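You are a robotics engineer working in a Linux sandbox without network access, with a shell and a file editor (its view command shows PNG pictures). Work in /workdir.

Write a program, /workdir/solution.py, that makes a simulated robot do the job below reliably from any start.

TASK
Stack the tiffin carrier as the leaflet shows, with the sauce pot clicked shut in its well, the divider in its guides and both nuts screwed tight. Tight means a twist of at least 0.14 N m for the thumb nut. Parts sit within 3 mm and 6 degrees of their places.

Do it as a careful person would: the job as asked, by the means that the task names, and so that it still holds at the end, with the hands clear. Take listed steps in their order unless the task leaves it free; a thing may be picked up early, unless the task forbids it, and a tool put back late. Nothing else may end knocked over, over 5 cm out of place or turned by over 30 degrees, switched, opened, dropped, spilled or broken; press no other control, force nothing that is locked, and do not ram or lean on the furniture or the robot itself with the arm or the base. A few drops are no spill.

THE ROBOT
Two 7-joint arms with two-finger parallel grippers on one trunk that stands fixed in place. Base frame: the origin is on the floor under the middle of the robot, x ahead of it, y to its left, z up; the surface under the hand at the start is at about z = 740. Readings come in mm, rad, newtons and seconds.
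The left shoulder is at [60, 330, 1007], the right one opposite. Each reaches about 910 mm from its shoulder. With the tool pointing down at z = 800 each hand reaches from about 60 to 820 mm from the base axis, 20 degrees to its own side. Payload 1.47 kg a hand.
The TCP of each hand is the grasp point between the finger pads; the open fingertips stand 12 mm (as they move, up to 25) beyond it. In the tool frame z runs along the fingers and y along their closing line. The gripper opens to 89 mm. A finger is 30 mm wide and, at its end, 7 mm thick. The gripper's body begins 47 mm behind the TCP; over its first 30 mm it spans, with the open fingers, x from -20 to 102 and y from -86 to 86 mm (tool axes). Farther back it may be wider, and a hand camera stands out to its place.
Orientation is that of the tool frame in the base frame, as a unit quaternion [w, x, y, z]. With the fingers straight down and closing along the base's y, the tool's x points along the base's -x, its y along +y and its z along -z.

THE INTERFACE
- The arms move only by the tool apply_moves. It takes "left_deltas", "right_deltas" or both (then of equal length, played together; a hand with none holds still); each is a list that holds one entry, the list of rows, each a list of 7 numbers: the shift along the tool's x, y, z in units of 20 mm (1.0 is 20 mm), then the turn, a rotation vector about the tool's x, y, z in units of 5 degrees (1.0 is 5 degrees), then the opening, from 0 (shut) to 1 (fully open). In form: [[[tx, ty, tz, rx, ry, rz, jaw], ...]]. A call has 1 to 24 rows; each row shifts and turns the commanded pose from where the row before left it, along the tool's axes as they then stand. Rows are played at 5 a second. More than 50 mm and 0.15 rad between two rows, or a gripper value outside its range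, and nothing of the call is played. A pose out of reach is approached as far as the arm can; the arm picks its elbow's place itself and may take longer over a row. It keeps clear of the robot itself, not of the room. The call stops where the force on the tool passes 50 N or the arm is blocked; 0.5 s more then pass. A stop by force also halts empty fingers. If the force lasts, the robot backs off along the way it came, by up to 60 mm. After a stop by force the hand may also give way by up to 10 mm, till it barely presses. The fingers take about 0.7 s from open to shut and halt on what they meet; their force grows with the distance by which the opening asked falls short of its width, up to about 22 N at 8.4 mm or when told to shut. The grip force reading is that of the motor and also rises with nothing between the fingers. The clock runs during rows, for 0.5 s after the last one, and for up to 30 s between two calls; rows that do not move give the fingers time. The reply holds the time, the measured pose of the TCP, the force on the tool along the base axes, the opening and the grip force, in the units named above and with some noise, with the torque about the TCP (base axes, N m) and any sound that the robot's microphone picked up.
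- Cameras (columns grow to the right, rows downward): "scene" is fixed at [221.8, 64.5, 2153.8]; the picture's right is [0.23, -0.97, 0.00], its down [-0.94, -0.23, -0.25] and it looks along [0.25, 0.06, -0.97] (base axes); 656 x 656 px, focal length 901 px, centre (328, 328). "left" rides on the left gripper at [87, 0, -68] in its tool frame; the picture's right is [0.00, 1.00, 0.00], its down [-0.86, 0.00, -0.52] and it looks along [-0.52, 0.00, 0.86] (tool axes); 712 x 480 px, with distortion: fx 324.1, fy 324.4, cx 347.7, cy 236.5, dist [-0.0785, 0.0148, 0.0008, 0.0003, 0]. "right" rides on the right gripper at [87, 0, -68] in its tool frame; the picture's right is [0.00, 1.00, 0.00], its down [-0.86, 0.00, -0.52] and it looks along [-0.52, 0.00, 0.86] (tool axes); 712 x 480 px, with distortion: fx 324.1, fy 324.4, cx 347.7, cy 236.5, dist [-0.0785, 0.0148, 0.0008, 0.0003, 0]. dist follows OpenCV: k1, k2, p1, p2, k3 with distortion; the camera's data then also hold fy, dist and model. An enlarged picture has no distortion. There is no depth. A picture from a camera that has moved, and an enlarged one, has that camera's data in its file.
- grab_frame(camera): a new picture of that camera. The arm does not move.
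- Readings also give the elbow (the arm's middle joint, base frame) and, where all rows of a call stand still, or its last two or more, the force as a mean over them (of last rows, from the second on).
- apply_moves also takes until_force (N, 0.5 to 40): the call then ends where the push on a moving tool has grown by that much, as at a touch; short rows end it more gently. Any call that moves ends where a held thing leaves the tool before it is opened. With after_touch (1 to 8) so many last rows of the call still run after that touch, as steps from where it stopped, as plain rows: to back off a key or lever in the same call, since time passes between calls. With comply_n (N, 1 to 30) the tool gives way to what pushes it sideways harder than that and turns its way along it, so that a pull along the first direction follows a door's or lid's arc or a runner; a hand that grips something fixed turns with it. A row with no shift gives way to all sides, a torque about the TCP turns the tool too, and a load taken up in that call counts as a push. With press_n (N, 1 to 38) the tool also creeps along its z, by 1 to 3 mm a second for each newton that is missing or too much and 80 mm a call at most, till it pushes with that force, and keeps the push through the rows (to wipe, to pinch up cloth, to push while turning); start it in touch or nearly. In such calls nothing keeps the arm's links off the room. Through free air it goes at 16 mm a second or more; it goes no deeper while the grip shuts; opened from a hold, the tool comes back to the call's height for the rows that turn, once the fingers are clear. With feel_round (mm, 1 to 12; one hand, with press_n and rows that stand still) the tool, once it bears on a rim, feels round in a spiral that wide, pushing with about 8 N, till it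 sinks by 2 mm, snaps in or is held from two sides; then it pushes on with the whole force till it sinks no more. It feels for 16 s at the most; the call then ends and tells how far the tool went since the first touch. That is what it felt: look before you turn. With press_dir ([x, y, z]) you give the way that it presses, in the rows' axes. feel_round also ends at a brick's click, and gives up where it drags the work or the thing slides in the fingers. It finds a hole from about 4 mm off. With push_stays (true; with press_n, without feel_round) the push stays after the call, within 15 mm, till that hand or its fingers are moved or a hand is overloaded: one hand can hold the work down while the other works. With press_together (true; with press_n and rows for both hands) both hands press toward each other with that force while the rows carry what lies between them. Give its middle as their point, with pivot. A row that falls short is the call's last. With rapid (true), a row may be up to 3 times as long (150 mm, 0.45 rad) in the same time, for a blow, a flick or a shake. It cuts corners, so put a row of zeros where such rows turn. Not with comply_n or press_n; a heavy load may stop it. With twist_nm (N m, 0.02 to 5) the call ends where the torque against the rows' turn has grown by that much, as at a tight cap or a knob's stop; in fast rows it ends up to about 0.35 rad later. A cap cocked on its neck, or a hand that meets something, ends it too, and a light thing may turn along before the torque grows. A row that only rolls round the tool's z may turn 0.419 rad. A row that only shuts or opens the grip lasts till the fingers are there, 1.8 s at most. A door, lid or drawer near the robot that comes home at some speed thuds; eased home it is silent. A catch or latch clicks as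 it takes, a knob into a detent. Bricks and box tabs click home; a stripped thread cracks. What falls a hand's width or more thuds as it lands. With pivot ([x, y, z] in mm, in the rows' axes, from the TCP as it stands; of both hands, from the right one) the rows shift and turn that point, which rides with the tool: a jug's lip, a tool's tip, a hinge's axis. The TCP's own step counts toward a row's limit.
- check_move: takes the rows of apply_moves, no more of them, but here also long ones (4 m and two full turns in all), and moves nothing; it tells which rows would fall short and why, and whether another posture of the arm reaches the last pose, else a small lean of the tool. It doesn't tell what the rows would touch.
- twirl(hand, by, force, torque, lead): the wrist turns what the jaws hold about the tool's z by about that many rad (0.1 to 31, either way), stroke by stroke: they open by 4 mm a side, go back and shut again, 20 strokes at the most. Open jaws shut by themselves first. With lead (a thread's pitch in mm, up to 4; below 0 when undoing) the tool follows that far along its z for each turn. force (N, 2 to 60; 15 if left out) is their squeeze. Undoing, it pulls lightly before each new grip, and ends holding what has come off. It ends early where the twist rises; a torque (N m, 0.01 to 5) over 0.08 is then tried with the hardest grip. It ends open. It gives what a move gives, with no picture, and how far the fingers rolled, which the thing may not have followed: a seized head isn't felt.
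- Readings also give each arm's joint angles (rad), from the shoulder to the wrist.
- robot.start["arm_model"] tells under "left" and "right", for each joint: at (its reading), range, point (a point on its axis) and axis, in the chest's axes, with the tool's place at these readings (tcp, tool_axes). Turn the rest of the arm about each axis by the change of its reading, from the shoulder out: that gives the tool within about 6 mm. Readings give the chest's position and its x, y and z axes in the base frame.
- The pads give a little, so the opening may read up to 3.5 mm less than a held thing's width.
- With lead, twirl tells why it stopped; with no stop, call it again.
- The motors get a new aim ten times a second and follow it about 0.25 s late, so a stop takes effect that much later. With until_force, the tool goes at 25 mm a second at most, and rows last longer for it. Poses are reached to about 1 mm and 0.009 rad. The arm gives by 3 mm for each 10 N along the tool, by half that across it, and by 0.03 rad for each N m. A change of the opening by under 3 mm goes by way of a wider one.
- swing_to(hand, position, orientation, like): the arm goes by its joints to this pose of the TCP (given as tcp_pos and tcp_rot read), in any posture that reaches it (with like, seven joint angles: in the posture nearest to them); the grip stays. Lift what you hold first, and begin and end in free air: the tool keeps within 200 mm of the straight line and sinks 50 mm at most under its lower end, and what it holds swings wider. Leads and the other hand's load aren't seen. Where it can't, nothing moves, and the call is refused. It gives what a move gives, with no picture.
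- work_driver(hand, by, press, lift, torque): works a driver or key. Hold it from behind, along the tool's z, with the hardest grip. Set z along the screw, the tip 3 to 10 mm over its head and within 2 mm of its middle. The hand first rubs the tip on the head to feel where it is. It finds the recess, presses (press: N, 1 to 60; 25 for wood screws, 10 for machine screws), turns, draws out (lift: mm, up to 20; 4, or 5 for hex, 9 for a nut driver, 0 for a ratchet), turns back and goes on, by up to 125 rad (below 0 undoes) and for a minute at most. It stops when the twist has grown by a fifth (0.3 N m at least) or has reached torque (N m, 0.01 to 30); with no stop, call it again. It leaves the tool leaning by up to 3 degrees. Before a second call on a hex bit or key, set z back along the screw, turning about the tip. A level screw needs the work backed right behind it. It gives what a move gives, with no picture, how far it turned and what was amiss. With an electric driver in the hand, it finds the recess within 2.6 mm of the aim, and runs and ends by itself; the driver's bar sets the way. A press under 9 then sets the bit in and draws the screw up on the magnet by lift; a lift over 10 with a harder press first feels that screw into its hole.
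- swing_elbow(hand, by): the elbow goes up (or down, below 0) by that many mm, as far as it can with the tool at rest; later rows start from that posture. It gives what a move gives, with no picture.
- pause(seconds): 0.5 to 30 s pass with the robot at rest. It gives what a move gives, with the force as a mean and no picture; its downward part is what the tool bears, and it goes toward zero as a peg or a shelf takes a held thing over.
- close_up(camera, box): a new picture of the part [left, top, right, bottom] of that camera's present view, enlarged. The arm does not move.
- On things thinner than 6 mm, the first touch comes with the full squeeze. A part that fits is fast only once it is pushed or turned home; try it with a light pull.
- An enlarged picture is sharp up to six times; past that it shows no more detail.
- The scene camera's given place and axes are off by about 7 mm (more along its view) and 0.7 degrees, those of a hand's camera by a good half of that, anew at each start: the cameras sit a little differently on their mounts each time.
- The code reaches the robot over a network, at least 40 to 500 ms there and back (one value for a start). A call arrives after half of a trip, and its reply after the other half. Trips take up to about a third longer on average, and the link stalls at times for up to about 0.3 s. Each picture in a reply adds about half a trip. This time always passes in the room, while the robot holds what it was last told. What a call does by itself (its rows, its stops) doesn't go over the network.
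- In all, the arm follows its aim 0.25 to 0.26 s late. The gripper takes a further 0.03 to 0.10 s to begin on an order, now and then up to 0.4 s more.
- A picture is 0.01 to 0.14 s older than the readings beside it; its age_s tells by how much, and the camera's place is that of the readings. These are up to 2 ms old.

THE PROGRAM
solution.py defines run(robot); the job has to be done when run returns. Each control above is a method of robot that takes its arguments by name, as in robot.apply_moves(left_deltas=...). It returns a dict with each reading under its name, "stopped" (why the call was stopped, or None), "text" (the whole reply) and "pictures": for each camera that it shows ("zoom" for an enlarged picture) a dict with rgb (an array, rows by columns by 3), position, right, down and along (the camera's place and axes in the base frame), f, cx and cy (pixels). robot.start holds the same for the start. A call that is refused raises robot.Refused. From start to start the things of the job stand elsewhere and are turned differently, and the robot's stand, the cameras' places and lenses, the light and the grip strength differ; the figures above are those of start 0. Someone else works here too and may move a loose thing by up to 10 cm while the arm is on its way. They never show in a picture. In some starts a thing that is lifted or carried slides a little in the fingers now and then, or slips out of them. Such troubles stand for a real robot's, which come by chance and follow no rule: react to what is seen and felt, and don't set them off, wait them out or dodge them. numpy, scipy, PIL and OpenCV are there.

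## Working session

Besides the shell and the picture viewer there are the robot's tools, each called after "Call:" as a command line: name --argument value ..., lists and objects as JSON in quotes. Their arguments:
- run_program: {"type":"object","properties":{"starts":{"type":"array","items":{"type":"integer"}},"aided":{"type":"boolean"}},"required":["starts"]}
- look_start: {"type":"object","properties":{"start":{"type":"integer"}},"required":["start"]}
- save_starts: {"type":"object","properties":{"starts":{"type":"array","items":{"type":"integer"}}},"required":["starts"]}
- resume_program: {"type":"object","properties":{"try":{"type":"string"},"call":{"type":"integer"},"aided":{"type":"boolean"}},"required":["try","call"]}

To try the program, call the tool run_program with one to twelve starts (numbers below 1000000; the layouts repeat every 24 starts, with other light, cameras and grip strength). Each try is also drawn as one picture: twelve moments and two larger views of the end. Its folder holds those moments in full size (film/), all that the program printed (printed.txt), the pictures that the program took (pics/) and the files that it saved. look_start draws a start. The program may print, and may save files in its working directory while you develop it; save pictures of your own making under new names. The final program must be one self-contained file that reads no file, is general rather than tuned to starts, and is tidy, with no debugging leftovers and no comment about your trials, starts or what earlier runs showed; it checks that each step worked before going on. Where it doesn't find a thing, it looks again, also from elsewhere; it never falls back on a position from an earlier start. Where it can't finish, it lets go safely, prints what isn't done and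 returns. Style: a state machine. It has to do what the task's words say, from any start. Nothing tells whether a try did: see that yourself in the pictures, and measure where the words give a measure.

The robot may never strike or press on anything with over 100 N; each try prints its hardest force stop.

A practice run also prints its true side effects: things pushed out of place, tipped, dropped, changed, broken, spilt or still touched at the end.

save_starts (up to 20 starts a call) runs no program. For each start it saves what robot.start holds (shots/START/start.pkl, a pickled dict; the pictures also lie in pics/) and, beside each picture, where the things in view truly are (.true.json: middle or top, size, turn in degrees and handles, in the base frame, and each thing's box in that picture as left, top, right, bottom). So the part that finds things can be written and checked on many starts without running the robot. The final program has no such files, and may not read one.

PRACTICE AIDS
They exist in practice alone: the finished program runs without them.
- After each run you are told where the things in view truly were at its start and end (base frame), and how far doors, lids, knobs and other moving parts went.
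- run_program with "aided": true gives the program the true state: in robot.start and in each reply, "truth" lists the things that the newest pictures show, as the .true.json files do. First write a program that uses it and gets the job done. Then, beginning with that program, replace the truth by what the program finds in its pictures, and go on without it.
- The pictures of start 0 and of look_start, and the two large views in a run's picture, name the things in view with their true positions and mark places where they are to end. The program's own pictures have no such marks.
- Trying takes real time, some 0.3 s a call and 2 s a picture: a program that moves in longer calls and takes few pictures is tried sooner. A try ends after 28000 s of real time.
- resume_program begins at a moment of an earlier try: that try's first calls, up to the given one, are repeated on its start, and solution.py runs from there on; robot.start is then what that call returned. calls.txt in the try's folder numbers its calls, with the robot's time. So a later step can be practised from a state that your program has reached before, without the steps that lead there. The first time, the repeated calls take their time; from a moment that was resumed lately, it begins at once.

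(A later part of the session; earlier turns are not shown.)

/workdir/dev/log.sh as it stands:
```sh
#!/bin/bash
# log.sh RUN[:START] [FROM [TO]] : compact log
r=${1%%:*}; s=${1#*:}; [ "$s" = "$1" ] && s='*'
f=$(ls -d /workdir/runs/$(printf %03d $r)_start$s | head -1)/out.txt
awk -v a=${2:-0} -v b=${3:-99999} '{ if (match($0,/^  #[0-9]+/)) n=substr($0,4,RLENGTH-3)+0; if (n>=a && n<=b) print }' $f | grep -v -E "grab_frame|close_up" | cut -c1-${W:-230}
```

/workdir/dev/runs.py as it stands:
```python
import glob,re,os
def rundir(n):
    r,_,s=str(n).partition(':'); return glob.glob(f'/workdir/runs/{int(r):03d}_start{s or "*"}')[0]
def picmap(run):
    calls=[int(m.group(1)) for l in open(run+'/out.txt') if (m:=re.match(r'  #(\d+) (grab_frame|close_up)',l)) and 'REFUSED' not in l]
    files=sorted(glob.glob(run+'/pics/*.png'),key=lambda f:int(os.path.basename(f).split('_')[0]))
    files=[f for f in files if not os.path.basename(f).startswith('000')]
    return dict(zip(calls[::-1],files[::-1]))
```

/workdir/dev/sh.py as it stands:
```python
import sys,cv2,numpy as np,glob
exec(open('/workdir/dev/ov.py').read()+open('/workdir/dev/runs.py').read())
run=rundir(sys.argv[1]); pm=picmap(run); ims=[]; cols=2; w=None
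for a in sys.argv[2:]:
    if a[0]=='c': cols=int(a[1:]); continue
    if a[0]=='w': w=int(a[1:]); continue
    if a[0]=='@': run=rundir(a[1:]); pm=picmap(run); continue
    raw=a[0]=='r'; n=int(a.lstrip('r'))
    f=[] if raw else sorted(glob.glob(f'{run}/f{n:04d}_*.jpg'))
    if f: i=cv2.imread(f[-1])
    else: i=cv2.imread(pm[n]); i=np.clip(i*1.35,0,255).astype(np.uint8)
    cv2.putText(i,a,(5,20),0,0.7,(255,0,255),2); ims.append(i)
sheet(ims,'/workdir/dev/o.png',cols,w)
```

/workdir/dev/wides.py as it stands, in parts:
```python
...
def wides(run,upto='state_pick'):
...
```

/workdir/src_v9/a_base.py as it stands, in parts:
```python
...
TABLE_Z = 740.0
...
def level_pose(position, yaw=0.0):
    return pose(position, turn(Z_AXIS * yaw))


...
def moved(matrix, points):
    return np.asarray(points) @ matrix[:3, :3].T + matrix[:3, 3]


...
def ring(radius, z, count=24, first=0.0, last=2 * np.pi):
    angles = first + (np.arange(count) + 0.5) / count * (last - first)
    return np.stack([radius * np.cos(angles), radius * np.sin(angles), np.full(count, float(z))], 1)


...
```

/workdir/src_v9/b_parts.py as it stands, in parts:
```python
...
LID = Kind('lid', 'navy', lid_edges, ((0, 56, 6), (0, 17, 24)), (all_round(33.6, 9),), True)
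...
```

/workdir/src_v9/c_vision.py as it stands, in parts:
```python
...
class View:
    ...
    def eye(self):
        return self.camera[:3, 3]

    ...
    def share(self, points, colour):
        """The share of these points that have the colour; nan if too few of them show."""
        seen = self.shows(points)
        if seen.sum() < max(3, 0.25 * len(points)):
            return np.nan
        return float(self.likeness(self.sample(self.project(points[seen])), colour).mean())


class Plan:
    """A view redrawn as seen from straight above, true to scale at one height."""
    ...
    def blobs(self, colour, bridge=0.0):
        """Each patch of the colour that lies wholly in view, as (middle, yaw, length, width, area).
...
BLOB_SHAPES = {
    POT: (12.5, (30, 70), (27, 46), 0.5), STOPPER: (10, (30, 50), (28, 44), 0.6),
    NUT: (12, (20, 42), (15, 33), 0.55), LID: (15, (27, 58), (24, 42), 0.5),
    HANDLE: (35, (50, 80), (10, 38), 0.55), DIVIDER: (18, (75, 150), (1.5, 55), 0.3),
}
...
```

```bash
cd /workdir && cat src/c_vision.py
```

```text
# -------------------------------------------------------------------------------------- vision

# Colours as (hue, hue tolerance, least and most saturation) in log(R/G), log(B/G) from neutral.
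COLOURS = {
    'steel': (0, 360, -1, 0.105), 'cream': (0, 360, -1, 0.125), 'pale': (0, 360, -1, 0.145),
    'table': (-53, 22, 0.125, 0.28), 'wood': (-42, 11, 0.36, 0.72), 'orange': (-54, 11, 0.76, 9),
    'gold': (-79, 12, 0.55, 9), 'red': (-10, 15, 0.5, 9), 'pink': (2, 22, 0.25, 0.66),
    'green': (-134, 32, 0.2, 9), 'blue': (134, 22, 0.42, 9), 'navy': (128, 28, 0.16, 0.42),
}
TABLE_TINT = np.array([0.115, -0.155])


def log_tint(rgb):
    logs = np.log(rgb + 4.0)
    return np.stack([logs[..., 0] - logs[..., 1], logs[..., 2] - logs[..., 1]], -1)


def grid_points(x_range, y_range, z, cell):
    xs, ys = np.arange(*x_range, cell), np.arange(*y_range, cell)
    return np.stack([*np.meshgrid(xs, ys, indexing='ij'), np.full((len(xs), len(ys)), float(z))], -1)


def gripper_boxes(opening):
    """What a hand camera sees of its own gripper, as ranges along the tool's axes."""
    half, tip = opening / 2, tip_reach(opening)
    boxes = [((-22, 22), (-54, 54), (-50, -44))]
    for side in (-1, 1):
        boxes += [((-16, 16), (side * (half - 0.5), side * (half + 14)), (tip - 40, tip + 1)),
                  ((-14, 14), (side * (half / 2), side * (half + 32)), (-46, tip - 37))]
    return boxes


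class View:
    """A picture, with the place of its camera and what may hide things in it.

    That is the hand's own gripper, and `screens`: upright cylinders as (x, y, radius, top).
    """

    def __init__(self, shot, camera, neutral=(0.0, 0.0), tool=None, opening=0.0):
        self.rgb = cv2.GaussianBlur(np.asarray(shot['rgb'], np.float32), (0, 0), 0.9)
        self.size = np.array(self.rgb.shape[1::-1])
        self.camera, self.neutral, self.tool, self.screens = camera, np.array(neutral), tool, ()
        self.focal = np.array([shot['f'], shot.get('fy', shot['f'])])
        self.centre = np.array([shot['cx'], shot['cy']]) - 0.5
        self.dist = np.array(shot['dist'], float) if 'dist' in shot else np.zeros(5)
        self.mask = np.zeros(self.rgb.shape[:2], np.uint8)
        for box in gripper_boxes(opening) if tool is not None else ():
            self.hide(moved(tool, list(itertools.product(*box))))

    @property
    def eye(self):
        return self.camera[:3, 3]

    def depth(self, points):
        return (points - self.eye) @ self.camera[:3, 2]

    def project(self, points):
        local = (points - self.eye) @ self.camera[:3, :3]
        flat = local[..., :2] / np.maximum(local[..., 2:], 1e-3)
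        r2 = np.minimum((flat ** 2).sum(-1, keepdims=True), 4.0)
        return self.centre + self.focal * flat * (1 + self.dist[0] * r2 + self.dist[1] * r2 ** 2)

    def inside(self, pixels, margin=0):
        return ((pixels >= margin) & (pixels <= self.size - 1 - margin)).all(-1)

    def hidden(self, pixels):
        """Which pixels show this camera's own fingers or gripper body."""
        columns, rows = np.clip(np.rint(pixels), 0, self.size - 1).astype(int).T
        return self.mask[rows, columns].T > 0

    def hide(self, points):
        """Count the outline of these points as hidden."""
        corners = np.clip(self.project(points), -3e4, 3e4).astype(np.int32)
        cv2.fillConvexPoly(self.mask, cv2.convexHull(corners), 1)

    def screened(self, points, x, y, radius, top):
        """Which points lie behind the wall of an upright cylinder."""
        start, ray = points[..., :2] - (x, y), self.eye - points
        a, b, c = (ray[..., :2] ** 2).sum(-1), (start * ray[..., :2]).sum(-1), (start ** 2).sum(-1) - radius ** 2
        share = (-b - np.sign(c) * np.sqrt(np.abs(b * b - a * c))) / np.maximum(a, 1e-9)
        return (b * b > a * c) & (share > 0) & (share < 1) & (points[..., 2] + share * ray[..., 2] < top)

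    def shows(self, points, margin=2):
        pixels = self.project(points)
        shown = self.inside(pixels, margin) & ~self.hidden(pixels)
        for screen in self.screens:
            shown &= ~self.screened(points, *screen)
        return shown

    def sample(self, pixels):
        grid = pixels.astype(np.float32).reshape(len(pixels), -1, 2)
        colours = cv2.remap(self.rgb, grid, None, cv2.INTER_LINEAR, borderMode=cv2.BORDER_REPLICATE)
        return colours.reshape(pixels.shape[:-1] + (3,))

    def likeness(self, rgb, colour):
        """How much each of these pixels has the named colour, from 0 to 1."""
        hue, tolerance, least, most = COLOURS[colour]
        tint = log_tint(rgb) - self.neutral
        strength = np.hypot(tint[..., 0], tint[..., 1])
        off = np.abs(wrap(np.arctan2(tint[..., 1], tint[..., 0]) / DEG - hue, 360))
        margins = [(tolerance - off) / 6, (strength - least) / 0.05, (most - strength) / 0.05]
        return np.clip(0.5 + np.minimum.reduce(margins), 0, 1)

    def share(self, points, colour):
        """The share of these points that have the colour; nan if too few of them show."""
        seen = self.shows(points)
        if seen.sum() < max(3, 0.25 * len(points)):
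            return np.nan
        return float(self.likeness(self.sample(self.project(points[seen])), colour).mean())


class Plan:
    """A view redrawn as seen from straight above, true to scale at one height."""

    def __init__(self, view, z, cell=1.5):
        self.view, self.z, self.cell = view, z, cell
        rough = grid_points(WORK_X, WORK_Y, z, 20)
        hits = rough[view.inside(view.project(rough))]
        if not len(hits):
            hits = rough[0, :1]
        self.points = grid_points(*zip(hits.min(0)[:2] - 20, hits.max(0)[:2] + 20), z, cell)
        pixels = view.project(self.points)
        self.seen = view.shows(self.points, 0)
        self.rgb = view.sample(pixels)

    def likeness(self, colour):
        return self.view.likeness(self.rgb, colour).astype(np.float32) * self.seen

    def blobs(self, colour, bridge=0.0):
        """Each patch of the colour that lies wholly in view, as (middle, yaw, length, width, area).

        Gaps of up to `bridge` mm do not part a patch.
        """
        coloured = self.likeness(colour) > 0.5
        joined = ndimage.maximum_filter(coloured, 1 + int(bridge / self.cell))
        labels = ndimage.label(joined, np.ones((3, 3)))[0] * coloured
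        rim = ~ndimage.binary_erosion(self.seen)
        for number, box in enumerate(ndimage.find_objects(labels), 1):
            patch = labels[box] == number
            if patch.sum() * self.cell ** 2 < 80 or (patch & rim[box]).sum() * self.cell > 12:
                continue
            middle, (length, width), angle = cv2.minAreaRect(self.points[box][patch][:, :2].astype(np.float32))
            if width > length:
                length, width, angle = width, length, angle + 90
            yield (np.array([*middle, self.z]), angle * DEG, length + self.cell, width + self.cell,
                   patch.sum() * self.cell ** 2)

    def discs(self, radius):
        """The middles of uncoloured discs of this radius, the clearest first."""
        steps = np.arange(-round((radius + 10) / self.cell), round((radius + 10) / self.cell) + 1)
        distance = np.hypot(*np.meshgrid(steps, steps)) * self.cell
        plain, seen = self.likeness('pale'), self.seen.astype(np.float32)
        shares = []
        for low, high in ((radius - 22, radius - 2), (radius + 2, radius + 9)):
            band = ((distance > low) & (distance < high)).astype(np.float32)
            total, count = (cv2.filter2D(a, -1, band, borderType=cv2.BORDER_CONSTANT) for a in (plain, seen))
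            shares.append(np.where(count > 0.7 * band.sum(), total / np.maximum(count, 1), np.nan))
        score = np.nan_to_num(shares[0] - shares[1])
        peaks = (score > 0.3) & (score == ndimage.maximum_filter(score, int(60 / self.cell)))
        return self.points[peaks][np.argsort(-score[peaks])]


def ear_yaw(view, middle):
    """The direction of the two steel ears round this point, and how plainly they show."""
    patch = np.array([[x, y, 0.0] for x in (-77, -74, -63, 63, 74, 77) for y in (-8, -4, 4, 8)])
    beside = np.array([[x, y, 0.0] for x in (-76, -68, 68, 76) for y in (-18, 18)])
    yaws = np.arange(0, np.pi, 2 * DEG)
    scores = np.array([[view.share(moved(level_pose(middle, yaw), marks), 'cream')
                        for marks in (patch, beside)] for yaw in yaws])
    scores = ndimage.uniform_filter1d(np.nan_to_num(scores[:, 0] - 0.7 * scores[:, 1]), 3, mode='wrap')
    return yaws[scores.argmax()], scores.max()


def tin_colour(view, place):
    """Which tin this is, by the colour of its outside; None if too little of that shows."""
    first, last = facing(moved(inverse(place), view.eye), TIN_OUTSIDE)
    wall = moved(place, np.vstack([ring(TIN_OUTSIDE, z, 30, first, last) for z in (18, 26, 34)]))
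    shares = np.nan_to_num([view.share(wall, kind.colour) for kind in TINS])
    return TINS[shares.argmax()] if shares.max() > 0.2 else None


def neutral_tint(view):
    """The tint that grey things have in this camera, taken from the table's wood."""
    plan = Plan(view, TABLE_Z, 8)
    tints = log_tint(plan.rgb[plan.seen])
    tints = tints[(np.abs(tints - [0.29, -0.29]) < 0.21).all(1)]
    table = np.median(tints, 0)
    return np.median(tints[np.linalg.norm(tints - table, axis=1) < 0.06], 0) - TABLE_TINT


def spot(view, kind):
    """Rough poses of all parts on the table that may be of this kind."""
    found = []
    if kind is FRAME:
        for middle in Plan(view, TABLE_Z + PLATE_TOP).discs(60):
            yaw, score = ear_yaw(view, middle)
            place = level_pose([*middle[:2], TABLE_Z], yaw)
            if score > 0.25 and tin_colour(view, place) is None:
                found.append(place)
    elif kind in TINS:
        for middle in Plan(view, TABLE_Z + TIN_HEIGHT).discs(TIN_INSIDE):
            yaw, score = ear_yaw(view, middle - Z_AXIS * (TIN_HEIGHT - EAR_TOP))
            place = level_pose([*middle[:2], TABLE_Z], yaw)
            if score > 0.25 and tin_colour(view, place) in (kind, None):
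                found.append(place)
    else:
        found = spot_by_colour(view, kind, TABLE_Z)
    return found


# For parts found by their colour: its height, the range of length and width, and the filled share.
BLOB_SHAPES = {
    POT: (12.5, (30, 70), (27, 46), 0.5), STOPPER: (10, (30, 50), (28, 44), 0.6),
    NUT: (12, (20, 42), (15, 33), 0.55), LID: (15, (27, 58), (24, 42), 0.5),
    HANDLE: (35, (50, 80), (10, 38), 0.55), DIVIDER: (18, (75, 150), (1.5, 55), 0.3),
}
HOLDER_FLOOR = 4.0


def spot_by_colour(view, kind, floor):
    """Rough poses of the parts of a kind that stand on the height `floor`."""
    found = []
    z, lengths, widths, filled = BLOB_SHAPES[kind]
    for middle, yaw, length, width, area in Plan(view, floor + z).blobs(kind.colour, 15 if kind is DIVIDER else 0):
        place = level_pose([*middle[:2], floor + (HOLDER_FLOOR if kind is DIVIDER else 0)], yaw)
        if (lengths[0] < length < lengths[1] and widths[0] < width < widths[1]
                and area > filled * length * width and surroundings_fit(view, kind, place)):
            found.append(place)
    return found


def surroundings_fit(view, kind, place):
    if kind is LID:
        return view.share(moved(place, ring(42, 6)), 'cream') > 0.6
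    around = moved(place, ring(kind.radius + 12, kind.height / 2))
    return view.share(around, kind.colour) < 0.2 and view.share(around, 'table') > 0.3


def spot_carrier(view, stacked):
    """Rough poses of the frame under these parts, given as (kind, pose): by its handle, or its top tin."""
    kind, top = [(kind, place[2, 3]) for kind, place in stacked if kind in (*TINS, HANDLE)][-1]
    if kind is HANDLE:
        return [raised(place, TABLE_Z - top) for place in spot_by_colour(view, HANDLE, top)]
    found = []
    for middle in Plan(view, top + TIN_HEIGHT).discs(TIN_INSIDE):
        yaw, score = ear_yaw(view, middle - Z_AXIS * (TIN_HEIGHT - EAR_TOP))
        if score > 0.25:
            found.append(level_pose([*middle[:2], TABLE_Z], yaw))
    return found


def edge_points(edges, place, eye):
    return moved(place, np.vstack([edge.points for edge in edges(moved(inverse(place), eye))]))


class Trace:
    """The edge strength that a view shows across each edge point of a model at a guessed pose."""
    STEP = 0.5

    def __init__(self, view, edges, place, reach):
        groups = edges(moved(inverse(place), view.eye))
        points = moved(place, np.vstack([g.points for g in groups]))
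        along, outward = (np.vstack([getattr(g, key) for g in groups]) @ place[:3, :3].T
                          for key in ('along', 'outward'))
        colours = np.concatenate([[g.colour] * len(g.points) for g in groups])
        pixels = view.project(points)
        normals = unit(view.project(points + 0.05 * along) - pixels) @ np.array([[0, 1], [-1, 0]])
        normals *= np.sign(((view.project(points + 0.05 * outward) - pixels) * normals).sum(1))[:, None]
        keep = view.shows(points, 6)
        self.view, self.points, self.pixels, self.normals = view, points[keep], pixels[keep], normals[keep]
        self.per_mm = view.focal[0] / np.maximum(view.depth(self.points), 20)
        self.half = int((reach * self.per_mm.max(initial=1) + 4) / self.STEP)
        self.offsets = np.arange(-self.half, self.half + 1) * self.STEP
        self.strength = np.zeros((0, len(self.offsets)))
        if keep.any():
            self.strength = self._strength(colours[keep])

    def _strength(self, colours):
        lines = self.pixels[:, None] + self.offsets[None, :, None] * self.normals[:, None]
        rgb = self.view.sample(lines)
        slope = np.linalg.norm(ndimage.gaussian_filter1d(rgb, 1.5, axis=1, order=1), axis=2) / self.STEP
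        strength = slope / (0.02 * rgb.mean(2) + 1.0)
        for colour in set(colours) - {'any'}:
            rows = colours == colour
            like = self.view.likeness(ndimage.uniform_filter1d(rgb[rows], 3, axis=1), colour)
            weight = (0.25 + 0.75 * np.roll(like, 6, 1)) * (1 - 0.6 * np.roll(like, -6, 1))
            strength[rows] *= ndimage.gaussian_filter1d(weight, 4, axis=1)
        self.slope = slope
        return strength * (self.view.inside(lines, 2) & ~self.view.hidden(lines))

    def gain(self, twists, origin):
        """Pixels that each point moves across its edge for a unit of each twist about `origin`."""
        speeds = twists[:, None, :3] + np.cross(twists[:, None, 3:], self.points - origin)
        shift = self.view.project(self.points + 1e-3 * speeds) - self.pixels
        return (shift * self.normals).sum(-1).T / 1e-3

    def support(self, shifts, slack):
        """How well the edges show if the points move by each column of `shifts`."""
        width = max(1, int(slack * np.median(self.per_mm) / self.STEP))
        soft = self.strength / (self.strength + 1.5)
        soft = ndimage.uniform_filter1d(ndimage.maximum_filter1d(soft, width, axis=1), width, axis=1)
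        index = np.clip(np.rint(shifts / self.STEP).astype(int) + self.half, 0, 2 * self.half)
        return np.take_along_axis(soft, index, 1).sum(0)

    def nearest(self, reach):
        """The offset of the likeliest edge near each point, and whether there is one."""
        spread = np.maximum(reach * self.per_mm, 2.0)[:, None]
        peaks = (self.slope >= np.roll(self.slope, 1, 1)) & (self.slope >= np.roll(self.slope, -1, 1))
        score = peaks * np.sqrt(self.strength) * np.exp(-(self.offsets / spread) ** 2)
        best = np.clip(score.argmax(1), 1, 2 * self.half - 1)
        left, middle, right = (np.take_along_axis(self.slope, best[:, None] + k, 1)[:, 0] for k in (-1, 0, 1))
        fine = np.clip(0.5 * (left - right) / np.minimum(left - 2 * middle + right, -1e-6), -1, 1)
        return self.offsets[best] + fine * self.STEP, score.max(1) > 0.4


def freedom(axes, shift=(0, 0, 0), rotation=(0, 0, 0)):
    """Twists along and about the given axes, each as large as the pose may be off that way."""
    twists = [np.r_[axes[:3, k] * size, 0, 0, 0] for k, size in enumerate(shift) if size]
    return np.array(twists + [np.r_[0, 0, 0, axes[:3, k] * size] for k, size in enumerate(rotation) if size])


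def twisted(place, twist, origin):
    spin = turn(twist[3:])
    return pose(origin + twist[:3] + spin @ (place[:3, 3] - origin), spin @ place[:3, :3])


def search(views, edges, place, twists, origin, reach):
    """The pose on a grid over the given twists at which the model's edges show best."""
    steps = np.linspace(-1, 1, 41 if len(twists) < 3 else 21)
    grid = np.array(list(itertools.product(steps, repeat=len(twists))))
    support = -0.5 * (grid ** 2).sum(1)
    for view in views:
        trace = Trace(view, edges, place, 1.8 * reach)
        if len(trace.points):
            support += trace.support(trace.gain(twists, origin) @ grid.T, reach * (steps[1] - steps[0]))
    return twisted(place, grid[support.argmax()] @ twists, origin)


def edge_rows(trace, reach):
    """Each point's offset from its edge in pixels, and the weight that it deserves."""
    offsets, found = trace.nearest(reach)
    sigma = np.maximum(0.5, 0.3 * reach * trace.per_mm)
    return offsets, found / (sigma * (1 + (offsets / sigma) ** 2 / 4))


def fit(views, edges, guess, loose, fine=None, origin=None):
    """Fit a model to the views: a search over the twists `loose`, then least squares over `fine`.

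    Returns the pose and the share of the model's visible edges that the pictures bear out.
    """
    origin = guess[:3, 3] if origin is None else origin
    fine = loose if fine is None else fine
    reach = np.linalg.norm(loose[:, :3], axis=1).max()
    place = search(views, edges, guess, loose, origin, reach)
    place = search(views, edges, place, 0.3 * loose, origin, 0.3 * reach)
    total, agree = np.zeros(len(fine)), []
    for reach in (1.2, 0.8, 0.6, 0.4, 0.4):
        rows, wanted, agree = [np.eye(len(fine))], [-total], []
        for trace in (Trace(view, edges, place, 2 * reach) for view in views):
            if len(trace.points):
                offsets, weights = edge_rows(trace, reach)
                rows.append(trace.gain(fine, origin) * weights[:, None])
                wanted.append(offsets * weights)
                agree += list((weights > 0) & (np.abs(offsets) < np.maximum(1.2, 0.35 * trace.per_mm)))
        step = np.linalg.lstsq(np.vstack(rows), np.concatenate(wanted), rcond=None)[0]
        total += step
        place = twisted(place, step @ fine, origin)
    return place, np.sum(agree) / max(len(agree), 30)


def on_table(kind, slack=6.0):
    """The ways in which a rough pose of a part that stands level may be off."""
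    return freedom(np.eye(3), (slack, slack, 0), (0, 0, 0 if kind.round else slack / kind.radius))


def fit_level(view, kind, guess, slack, edges=None):
    """Fit a part that stands level. The divider's thin ends are found only once its sides have been."""
    place, agreement = fit([view], edges or kind.edges, guess, on_table(kind, slack))
    if kind is DIVIDER:
        return fit([view], kind.edges, place, freedom(place, (2 * slack, 1, 0), (0, 0, 0.02)))
    return place, agreement


def fit_tipped(view, kind):
    """Fits of a part that has tipped over to the patches of its colour in the view."""
    loose = freedom(np.eye(3), (4, 4, 0), (0, 0, 0.27 if kind.round else 0.08))
    for middle, yaw, *_ in Plan(view, TABLE_Z + 12, 0.5).blobs(kind.colour):
        for tipped, extra in itertools.product(TIPPED[kind], range(0, 360, 30 if kind.round else 180)):
            yield fit([view], kind.edges, tipped.at(middle, yaw + extra * DEG), loose, origin=middle)


def fit_roughly(view, kind, guess, slack):
    """Fit a part that stands level to a view whose camera may be off along its own axis too."""
    place = fit([view], kind.edges, guess, on_table(kind, slack))[0]
    return fit([view], kind.edges, place, freedom(view.camera, (slack / 3, slack / 3, 1.2 * slack)),
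               freedom(np.eye(3), (slack, slack, slack), np.array([0.002, 0.002, 0.01]) * slack))


def adjust_camera(views, edges, places):
    """One adjustment of a camera's mount, and of the pose of the part that it saw.

    `places` are the part's poses as fitted in each view alone. Returns the common pose and the
    share of the edges that agree with it; the views take over the new mount.
    """
    mount = inverse(views[0].tool) @ views[0].camera
    place = level_pose([*np.mean([p[:2, 3] for p in places], 0), TABLE_Z], yaw_of(places[0]))
    of_part = freedom(np.eye(3), (20, 20, 0.3), (0, 0, 0.1))
    traces = [Trace(view, edges, alone, 1.2) for view, alone in zip(views, places)]
    sightings = []
    for trace, alone in zip(traces, places):
        offsets, weights = edge_rows(trace, 0.5)
        sightings.append((moved(inverse(alone), trace.points), trace.pixels + offsets[:, None] * trace.normals,
                          0.15 * weights))
    total = np.zeros(10)
    for _ in range(4):
        rows, wanted, agree = [np.eye(10)], [-total], []
        for view, trace, (points, seen, weights) in zip(views, traces, sightings):
            trace.points = moved(place, points)
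            trace.pixels = view.project(trace.points)
            offsets = ((seen - trace.pixels) * trace.normals).sum(1)
            of_camera = freedom(view.camera, (5, 5, 5), (0.01, 0.01, 0.01))
            gains = [trace.gain(of_part, place[:3, 3]), -trace.gain(of_camera, view.eye)]
            rows.append(np.hstack(gains) * weights[:, None])
            wanted.append(offsets * weights)
            agree += list(np.abs(offsets) < 0.5 * trace.per_mm)
        step = np.linalg.lstsq(np.vstack(rows), np.concatenate(wanted), rcond=None)[0]
        total += step
        place = twisted(place, step[:4] @ of_part, place[:3, 3])
        mount = mount @ pose(5 * step[4:7], turn(0.01 * step[7:]))
        for view in views:
            view.camera = view.tool @ mount
    return place, np.mean(agree)


def calibrate(views, tin):
    """Correct the views' camera from how they show a tin; returns the share of edges that agree."""
    for slack in (15, 4, 2, 1):
        places = [fit_roughly(view, PINK_TIN, tin, slack)[0] for view in views]
        tin, agreement = adjust_camera(views, tin_edges, places)
    return agreement


def clarity(view, edges, place):
    """How strongly the model's edges show at this pose."""
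    trace = Trace(view, edges, place, 1.0)
    near = np.abs(trace.offsets) <= 0.35 * trace.per_mm[:, None]
    return np.log1p(trace.strength * near).max(1).sum() / max(len(near), 30)


def slides(kind, tool, hold, size):
    """The twists by which a part may slide along the pads, out of them, and tip between them.

    A tin turns as its curved wall slides along.
    """
    twists = freedom(tool, (size, 0, size), (0, 0.02 * size, 0))
    if kind in TINS:
        twists[0, 3:] = tool[:3, 2] * size / hold[1, 3]
    return twists


def read_hold(view, kind, guess, slack):
    """A held part's pose in the tool's frame as the picture has it, and how well the edges agree."""
    fine = np.vstack([slides(kind, view.tool, guess, 2), freedom(view.tool, (0.7, 0.3, 0), (0.01, 0, 0.01))])
    pads = moved(view.tool, [0, 0, tip_reach(kind.grips[0].width) - 7])
    place, agreement = fit([view], kind.edges, view.tool @ guess, slides(kind, view.tool, guess, slack), fine, pads)
    return inverse(view.tool) @ place, agreement


def follow_hold(view, kind, before):
    """A held part's pose in the tool's frame, and how well the edges agree; `before` unless it has plainly slid.

    Things behind the part may pass for its edges, so the wide search is made only where the narrow one leaves doubt.
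    """
    readings = [read_hold(view, kind, before, 4)]
    if readings[0][1] < 0.8 or not alike(readings[0][0], before, 2, 3 * DEG):
        readings.append(read_hold(view, kind, before, 10))
    then, *now = (clarity(view, kind.edges, view.tool @ hold) for hold in (before, *(hold for hold, _ in readings)))
    (seen, agreement), best = max(zip(readings, now), key=lambda entry: entry[0][1] * entry[1])
    return seen if agreement > 0.6 and best > then + 0.25 else before, agreement
```

```bash
cd /workdir && sed -n 225,250p src_v8/c_vision.py; cat dev/wides.py; cat dev/ld.py; cat dev/lj.py
```

```text
    for middle, yaw, length, width, area in Plan(view, floor + z).blobs(kind.colour, 15 if kind is DIVIDER else 0):
        place = level_pose([*middle[:2], floor + (HOLDER_FLOOR if kind is DIVIDER else 0)], yaw)
        if (lengths[0] < length < lengths[1] and widths[0] < width < widths[1]
                and area > filled * length * width and surroundings_fit(view, kind, place)):
            found.append(place)
    return found


def surroundings_fit(view, kind, place):
    if kind is LID:
        return view.share(moved(place, ring(42, 6)), 'cream') > 0.6
    if kind is HANDLE:
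        bar = [[side * x, y, BAR_TOP] for side in (-1, 1) for x in (50, 55, 60) for y in (-5, 0, 5)]
        return view.share(moved(place, bar), 'cream') > 0.3
    around = moved(place, ring(kind.radius + 12, kind.height / 2))
    return view.share(around, kind.colour) < 0.2 and view.share(around, 'table') > 0.3


def spot_carrier(view, stacked):
    """Rough poses of the frame under these parts, given as (kind, pose): by its handle, or its top tin."""
    kind, top = [(kind, place[2, 3]) for kind, place in stacked if kind in (*TINS, HANDLE)][-1]
    if kind is HANDLE:
        return [raised(place, TABLE_Z - top) for place in spot_by_colour(view, HANDLE, top)]
    found = []
    for middle in Plan(view, top + TIN_HEIGHT).discs(TIN_INSIDE):
        yaw, score = ear_yaw(view, middle - Z_AXIS * (TIN_HEIGHT - EAR_TOP))
# exec after ld.py, lj.py: wides(run) -> list of views of grab_frame pictures before the first pick
import json,os,re
def wides(run,upto='state_pick'):
    pm=picmap(run); out=[]; start=int(run.split('start')[1])
    neutral=None
    for l in open(run+'/out.txt'):
        if upto and l.startswith('== '+upto): break
        m=re.match(r'  #(\d+) grab_frame',l)
        if not m: continue
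        n=int(m.group(1)); f=pm[n]
        if 'left' not in f: continue
        def mk(f,neutral):
            shot=json.load(open(f[:-3]+'json')); shot['rgb']=cv2.imread(f)[:,:,::-1]
            cam=pose(shot['position'],np.column_stack([shot[k] for k in('right','down','along')]))
            mount=pose([87,0,-68],np.column_stack([[0,1,0],unit(np.array([-.857,0,-.515])),unit(np.array([-.515,0,.857]))]))
            v=View(shot,cam,neutral,cam@inverse(mount),89.); v.shot=shot; v.n=n; v.start=start; return v
        if neutral is None: neutral=neutral_tint(mk(run+'/pics/000_left.png',(0,0)))
        out.append(mk(f,neutral))
    return out
import pickle,time,sys,glob
exec(''.join(open(f).read() for f in sorted(glob.glob('/workdir/src/*.py')))+open('/workdir/dev/ov.py').read()+open('/workdir/dev/runs.py').read())
np.set_printoptions(precision=2,suppress=True,linewidth=180)
def mkview(d,rgb=None):
    shot=dict(d['shot']); 
    if rgb is not None: shot['rgb']=rgb
    v=View(shot,d['camera'],d['neutral']); v.tool=d['tool']; v.shot=shot; v.n=d['n']
    v.screens=d.get('screens',())
    if 'mask' in d: v.mask=np.unpackbits(d['mask'])[:v.mask.size].reshape(v.mask.shape)
    return v
def fits(n):
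    run=rundir(n); pm=picmap(run); out={}
    for d in pickle.load(open(run+'/fits.pkl','rb')):
        d['load']=lambda d=d: mkview(d,cv2.imread(pm[d['n']])[:,:,::-1]); out[d['n']]=d
    return out
# exec after ld.py: loadjob(path)
class _L(pickle.Unpickler):
    def persistent_load(s,p): return None if p[0]=='robot' else State[p[1]] if p[0]=='state' else STEPS[p[1]] if p[0]=='step' else globals()[p[1]]
def loadjob(path): return _L(open(path,'rb')).load()
def truth(n):
    d=json.load(open(glob.glob(f'/workdir/shots/{n}/pics/*scene.true.json')[0])); out={}
    for f in glob.glob(f'/workdir/shots/{n}/pics/*.true.json'):
        for t in json.load(open(f))['things']: out[(t['name'],tuple(t['centre']))]=t
    return list(out.values())
import json
```

```bash
cd /workdir && cat > dev/lid1.py <<'E'
exec(open('/workdir/dev/ld.py').read()+open('/workdir/dev/lj.py').read()+open('/workdir/dev/wides.py').read())
for s in (123,125,141,142,146):
    run=f'/workdir/runs/030_start{s}'
    for v in wides(run,None):
        z,L,W,F=BLOB_SHAPES[LID]
        for middle,yaw,length,width,area in Plan(v,TABLE_Z+z).blobs(LID.colour):
            if area<300: continue
            place=level_pose([*middle[:2],TABLE_Z],yaw)
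            if v.eye[2]>1000: print(s,v.n,middle[:2].round(),round(length),round(width),round(area/length/width,2),round(v.share(moved(place,ring(42,6)),'cream'),2))
E
python3 dev/lid1.py | head -60; grep -n "LID = " -A3 src/b_parts.py; ls runs/030_start123; W=170 dev/log.sh 30:123 412 440
```

```text
123 327 [ 851. -205.] 58 15 0.55 0.14
123 433 [ 849. -205.] 62 18 0.62 0.11
123 440 [683. -82.] 29 16 0.7 1.0
123 472 [ 848. -206.] 62 19 0.61 0.13
123 510 [ 849. -205.] 61 19 0.62 0.13
123 517 [683. -82.] 29 17 0.67 1.0
123 548 [ 848. -205.] 61 18 0.62 0.15
123 587 [ 849. -206.] 63 19 0.59 0.13
123 625 [ 849. -206.] 63 18 0.61 0.13
123 632 [683. -83.] 28 16 0.71 1.0
123 663 [ 849. -206.] 63 19 0.59 0.14
123 701 [ 847. -206.] 61 19 0.6 0.2
123 739 [ 849. -206.] 62 18 0.6 0.14
123 746 [683. -82.] 28 16 0.66 1.0
141 7 [754. -51.] 30 22 0.75 1.0
141 10 [ 667. -188.] 43 21 0.77 0.05
141 41 [ 725. -179.] 63 24 0.83 0.15
141 54 [379.  42.] 52 36 0.22 0.11
141 88 [743. -59.] 29 18 0.71 1.0
141 122 [ 725. -179.] 63 24 0.83 0.16
141 135 [380.  43.] 53 36 0.23 0.03
141 182 [ 664. -179.] 44 22 0.82 0.2
141 363 [743. -60.] 29 16 0.71 1.0
141 408 [753. -52.] 30 26 0.75 1.0
141 458 [ 667. -188.] 45 21 0.78 0.0
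141 475 [584. -62.] 32 24 0.78 1.0
142 10 [ 681. -159.] 34 16 0.6 0.04
142 199 [ 629. -152.] 61 22 0.75 0.18
142 199 [636. -57.] 27 19 0.73 1.0
142 391 [ 636. -158.] 50 12 0.75 0.12
142 391 [ 684. -160.] 41 19 0.53 0.12
142 408 [633. -61.] 31 27 0.77 0.96
146 432 [634. -66.] 27 24 0.7 1.0
146 458 [632. -65.] 30 20 0.7 1.0
146 483 [632. -68.] 28 23 0.7 1.0
146 508 [633. -69.] 24 21 0.79 1.0
146 534 [631. -67.] 30 22 0.75 1.0
146 559 [631. -67.] 28 23 0.71 1.0
146 584 [633. -68.] 25 24 0.69 1.0
146 609 [632. -69.] 27 20 0.71 1.0
146 637 [635. -68.] 24 24 0.67 1.0
241:LID = Kind('lid', 'navy', lid_edges, ((0, 56, 6), (0, 17, 24)), (all_round(33.6, 9),), True)
242-HANDLE = Kind('handle', 'wood', handle_edges,
243-              tuple((x, 14, 43 if abs(x) < 30 else 4) for x in range(-69, 70, 23)),
244-              (across(18, 24), across(71, 18, QUARTER)))
calls.txt
f0017_fit_level_frame_edges.jpg
f0017_fit_roughly_frame_edges.jpg
f0023_fit_level_tin_edges.jpg
f0023_fit_roughly_tin_edges.jpg
f0060_fit_level_tin_edges.jpg
f0099_fit_level_carrier_edges.jpg
f0105_fit_level_tin_edges.jpg
f0116_fit_level_tin_edges.jpg
f0121_fit_level_tin_edges.jpg
f0121_read_hold_tin_edges.jpg
f0127_read_hold_tin_edges.jpg
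f0128_state_align_posts.jpg
f0132_read_hold_tin_edges.jpg
f0136_read_hold_tin_edges.jpg
f0146_read_hold_tin_edges.jpg
f0151_fit_level_tin_edges.jpg
f0159_fit_level_pot_edges.jpg
f0165_fit_level_pot_edges.jpg
f0170_fit_level_pot_edges.jpg
f0170_read_hold_pot_edges.jpg
f0176_read_hold_pot_edges.jpg
f0177_state_align_tin_edges.jpg
f0181_read_hold_pot_edges.jpg
f0185_read_hold_pot_edges.jpg
f0190_fit_level_pot_edges.jpg
f0198_fit_level_stopper_edges.jpg
f0203_fit_level_stopper_edges.jpg
f0208_fit_level_stopper_edges.jpg
f0208_read_hold_stopper_edges.jpg
f0214_read_hold_stopper_edges.jpg
f0215_state_align_pot_edges.jpg
f0219_read_hold_stopper_edges.jpg
f0223_read_hold_stopper_edges.jpg
f0228_fit_level_stopper_edges.jpg
f0235_fit_level_tin_edges.jpg
f0246_fit_level_tin_edges.jpg
f0251_fit_level_tin_edges.jpg
f0251_read_hold_tin_edges.jpg
f0264_fit_level_carrier_edges.jpg
f0275_fit_level_tin_edges.jpg
f0286_fit_level_tin_edges.jpg
f0291_fit_level_tin_edges.jpg
f0291_read_hold_tin_edges.jpg
f0297_read_hold_tin_edges.jpg
f0298_state_align_posts.jpg
f0298_state_align_tin_edges.jpg
f0301_state_align_posts.jpg
f0301_state_align_tin_edges.jpg
f0305_read_hold_tin_edges.jpg
f0309_read_hold_tin_edges.jpg
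f0317_read_hold_tin_edges.jpg
f0322_fit_level_tin_edges.jpg
f0328_fit_level_divider_edges.jpg
f0333_fit_level_divider_edges.jpg
f0338_fit_level_divider_edges.jpg
f0338_read_hold_divider_edges.jpg
f0344_state_align_tin_edges.jpg
f0361_fit_level_divider_edges.jpg
f0369_fit_level_tin_edges.jpg
f0380_fit_level_tin_edges.jpg
f0385_fit_level_tin_edges.jpg
f0385_read_hold_tin_edges.jpg
f0391_read_hold_tin_edges.jpg
f0392_state_align_posts.jpg
f0392_state_align_tin_edges.jpg
f0396_read_hold_tin_edges.jpg
f0400_read_hold_tin_edges.jpg
f0406_read_hold_tin_edges.jpg
f0411_fit_level_tin_edges.jpg
f0452_fit_level_carrier_edges.jpg
f0491_fit_level_carrier_edges.jpg
f0529_fit_level_carrier_edges.jpg
f0567_fit_level_carrier_edges.jpg
f0606_fit_level_carrier_edges.jpg
f0644_fit_level_carrier_edges.jpg
f0682_fit_level_carrier_edges.jpg
f0719_fit_level_carrier_edges.jpg
film
film.png
fits.pkl
out.txt
pics
printed.txt
room0017.png
room0110.png
room0159.png
room0198.png
room0240.png
room0280.png
room0328.png
room0374.png
s0.pkl
s110.pkl
s122.pkl
s129.pkl
s142.pkl
s148.pkl
s151.pkl
s159.pkl
s17.pkl
s171.pkl
s178.pkl
s181.pkl
s187.pkl
s190.pkl
s198.pkl
s209.pkl
s216.pkl
s219.pkl
s225.pkl
s228.pkl
s240.pkl
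s252.pkl
s253.pkl
s256.pkl
s264.pkl
s280.pkl
s292.pkl
s302.pkl
s313.pkl
s319.pkl
s322.pkl
s328.pkl
s339.pkl
s345.pkl
s353.pkl
s358.pkl
s361.pkl
s374.pkl
s386.pkl
s393.pkl
s402.pkl
s408.pkl
s411.pkl
s445.pkl
s447.pkl
s452.pkl
s484.pkl
s486.pkl
s491.pkl
s522.pkl
s524.pkl
s529.pkl
s560.pkl
s562.pkl
s567.pkl
s599.pkl
s601.pkl
s606.pkl
s637.pkl
s639.pkl
s644.pkl
s675.pkl
s677.pkl
s682.pkl
s712.pkl
s714.pkl
s719.pkl
s751.pkl
s753.pkl
s92.pkl
s99.pkl
solution.py
track.pkl
  #412 691s apply3 l [558.3, 154.7, 1023.9] w12.9 F[-1.2, 0.7, -0.1] M[-0.01, 0.01, 0.02]  
  #413 693s apply2 l [558.4, 154.4, 1024.0] w89.0 F[0.03, -0.02, 0.04] M[-0.02, 0.0, 0.01]  
  #414 694s swing l [571.1, 243.3, 1025.2] w89.0 F[0.1, -0.2, 0.3] M[-0.04, 0.01, 0.04]  
  #415 696s swing l [584.1, 332.9, 1025.6] w89.0 F[-0.4, -0.5, 0.1] M[-0.02, 0.0, 0.01]  
  #416 698s apply1 l [585.5, 332.2, 1023.1] w89.0 F[-0.2, 0.0, 0.9] M[-0.01, 0.02, 0.01]  
  #417 699s pause l [585.4, 332.2, 1023.2] w89.0 F[-0.05, -0.04, 0.15] M[0.0, 0.02, -0.01]  
 SPOT #418 lid: 
  #419 701s apply1 l [586.3, 332.1, 1025.1] w89.0 F[-0.1, -0.6, 0.0] M[-0.01, -0.01, 0.02]  
  #420 703s swing l [490.1, 80.0, 1025.1] w89.0 F[0.5, 0.6, -0.5] M[0.01, 0.01, 0.0]  
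  #421 704s apply1 l [491.4, 79.7, 1023.3] w89.0 F[-0.2, -0.7, -0.1] M[-0.02, 0.01, -0.01]  
  #422 705s pause l [491.4, 79.7, 1023.4] w89.0 F[0.18, 0.08, 0.06] M[0.02, 0.0, 0.0]  
 SPOT #423 lid: 
  #424 707s apply1 l [492.4, 79.9, 1025.5] w89.0 F[0.2, 0.5, 0.1] M[-0.01, 0.02, 0.01]  
  #425 709s swing l [671.1, -63.5, 1025.6] w89.0 F[0.1, -0.4, 0.2] M[0.01, 0.02, 0.01]  
  #426 711s apply1 l [672.2, -63.6, 1023.2] w89.0 F[0.3, -0.5, 0.1] M[0.03, 0.01, 0.02]  
  #427 712s pause l [672.1, -63.6, 1023.5] w89.0 F[0.03, 0.36, 0.04] M[0.03, 0.02, -0.01]  
 SPOT #428 lid: 
  #429 714s apply1 l [673.2, -64.1, 1025.5] w89.0 F[0.8, 0.4, -0.2] M[0.04, -0.01, -0.01]  
  #430 715s swing l [706.2, 190.7, 1025.4] w89.0 F[-1.0, -0.1, -0.2] M[-0.02, 0.01, 0.01]  
  #431 716s apply1 l [705.8, 189.9, 1023.9] w89.0 F[0.8, 0.6, -0.9] M[0.0, 0.0, -0.01]  
  #432 718s pause l [705.8, 189.8, 1023.5] w89.0 F[0.36, -0.14, 0.04] M[-0.02, -0.01, 0.02]  
 SPOT #433 lid: 
  #434 720s apply1 l [705.9, 189.8, 1025.8] w89.0 F[0.5, -0.3, -0.4] M[0.0, -0.01, -0.04]  
  #435 721s swing l [620.5, 226.8, 1025.8] w89.0 F[-0.5, -0.6, -0.1] M[0.02, -0.04, 0.0]  
  #436 723s swing l [535.1, 261.8, 1025.8] w89.0 F[0.6, -0.4, -0.3] M[0.0, -0.01, -0.01]  
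  #437 725s swing l [364.2, 332.5, 1024.6] w89.0 F[0.3, 0.8, -0.2] M[0.0, -0.01, -0.02]  
  #438 726s apply1 l [364.9, 332.6, 1023.8] w89.0 F[0.3, 0.0, -0.2] M[0.02, 0.02, 0.0]  
  #439 727s pause l [364.9, 332.6, 1023.8] w89.0 F[0.07, -0.18, -0.12] M[-0.04, 0.0, -0.01]  
 SPOT #440 lid: 
```

```bash
cd /workdir && python3 dev/sh.py 030:123 r6 r9 r12 r418 r423 r428 c3; ls -la dev/o.png
```

```text
-rw-r--r-- 1 agent agent 2788239 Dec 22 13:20 dev/o.png
```

View /workdir/dev/o.png

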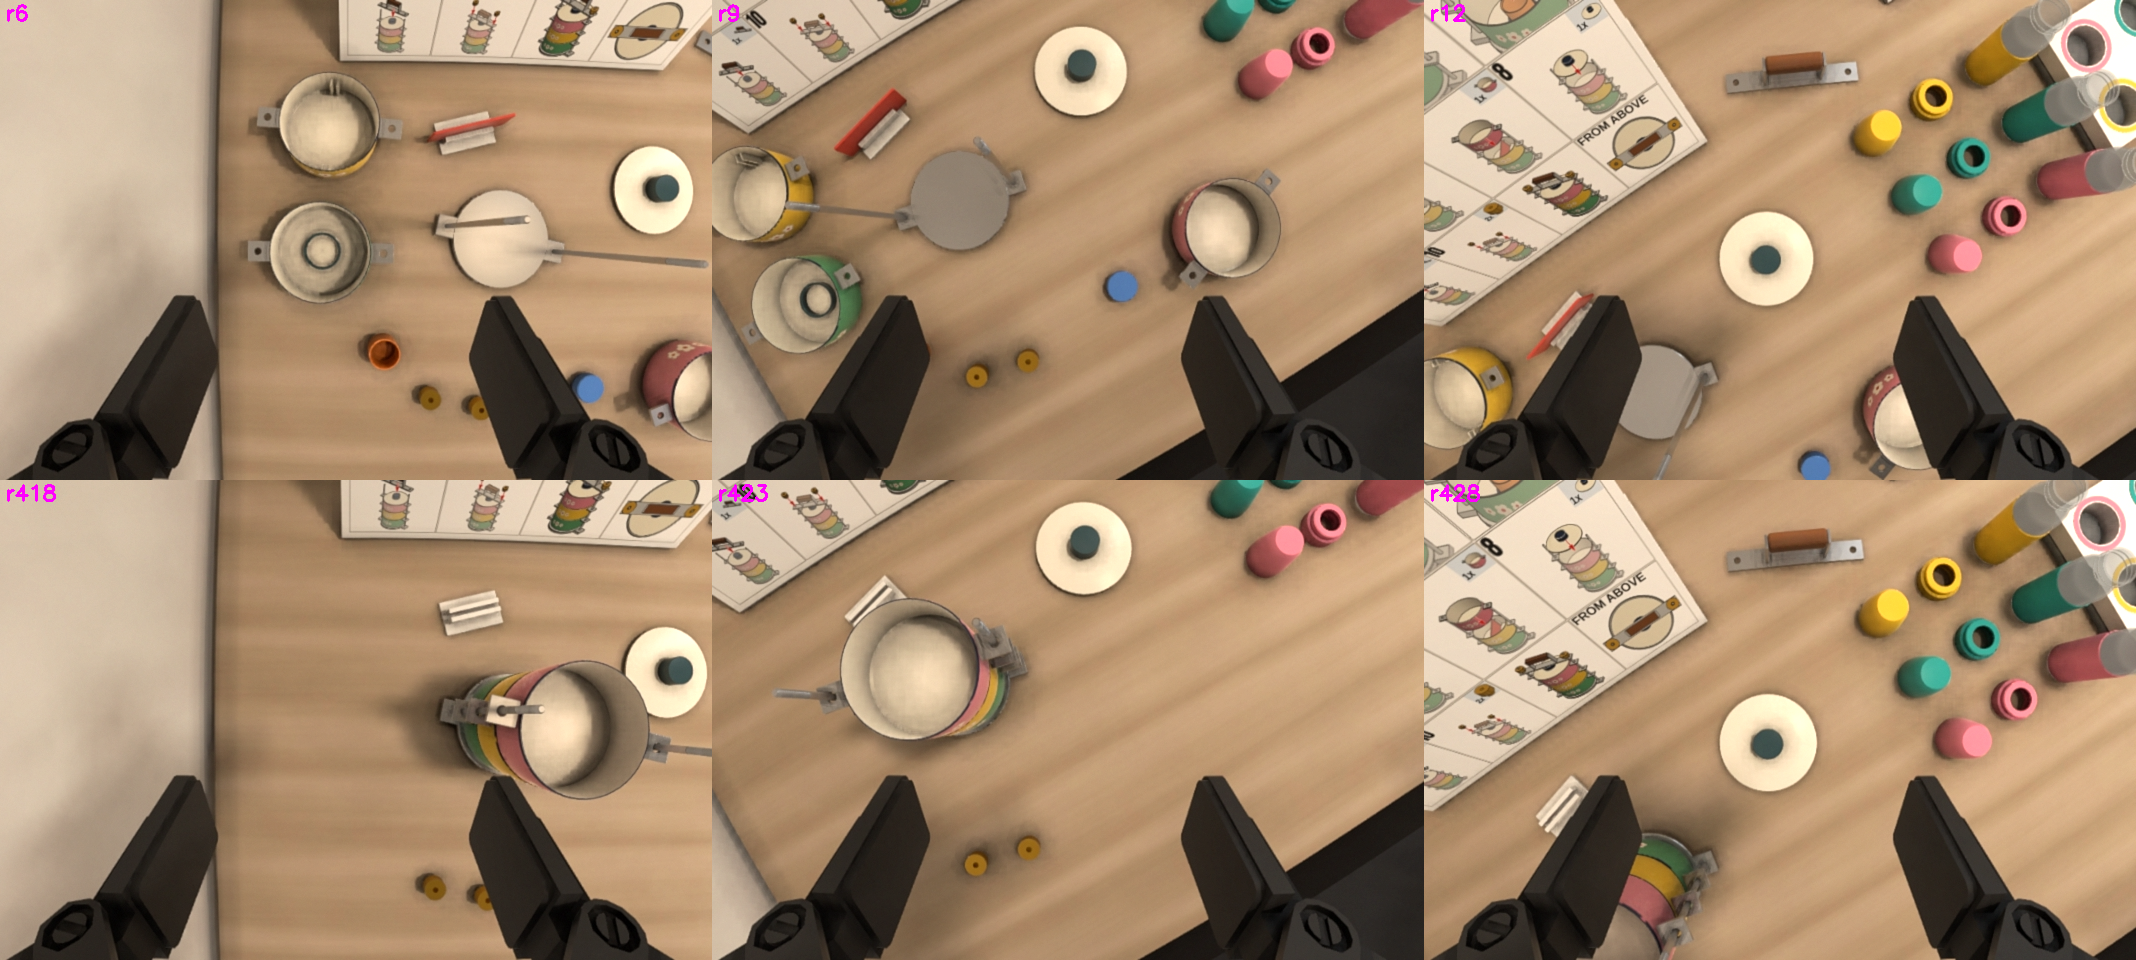

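```bash
cd /workdir && ls shots | head -50 | tr '\n' ' '; ls shots/3/ shots/3/pics start0/pics 2>&1 | head -40; ls -d runs/*/pics | tr '\n' ' '; ls runs | tail -40 | tr '\n' ' '; ls runs/026_start100 | grep -i lid
```

```text
0 1 10 11 12 13 14 15 16 17 18 19 2 20 21 22 23 3 4 5 6 7 8 9 shots/3/:
pics
start.pkl

shots/3/pics:
000_left.json
000_left.png
000_left.true.json
000_right.json
000_right.png
000_right.true.json
000_scene.json
000_scene.png
000_scene.true.json

start0/pics:
000_left.json
000_left.png
000_right.json
000_right.png
000_scene.json
000_scene.png
runs/028_start0/pics runs/029_start0/pics runs/029_start111/pics runs/029_start118/pics runs/029_start14/pics runs/029_start3/pics runs/029_start7/pics runs/030_start123/pics runs/030_start125/pics runs/030_start127/pics runs/030_start129/pics runs/030_start132/pics runs/030_start135/pics runs/030_start136/pics runs/030_start139/pics runs/030_start141/pics runs/030_start142/pics runs/030_start144/pics runs/030_start146/pics 025_start80 025_start81 025_start85 025_start88 026_start100 026_start101 026_start105 026_start107 026_start109 026_start111 026_start115 026_start117 026_start118 026_start122 026_start96 026_start98 027_start0 027_start111 027_start14 027_start3 027_start7 028_start0 029_start0 029_start111 029_start118 029_start14 029_start3 029_start7 030_start123 030_start125 030_start127 030_start129 030_start132 030_start135 030_start136 030_start139 030_start141 030_start142 030_start144 030_start146 f0451_fit_level_lid_edges.jpg
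f0457_fit_level_lid_edges.jpg
f0462_fit_level_lid_edges.jpg
f0462_read_hold_lid_edges.jpg
f0468_read_hold_lid_edges.jpg
f0473_read_hold_lid_edges.jpg
f0477_read_hold_lid_edges.jpg
f0482_fit_level_lid_edges.jpg
```

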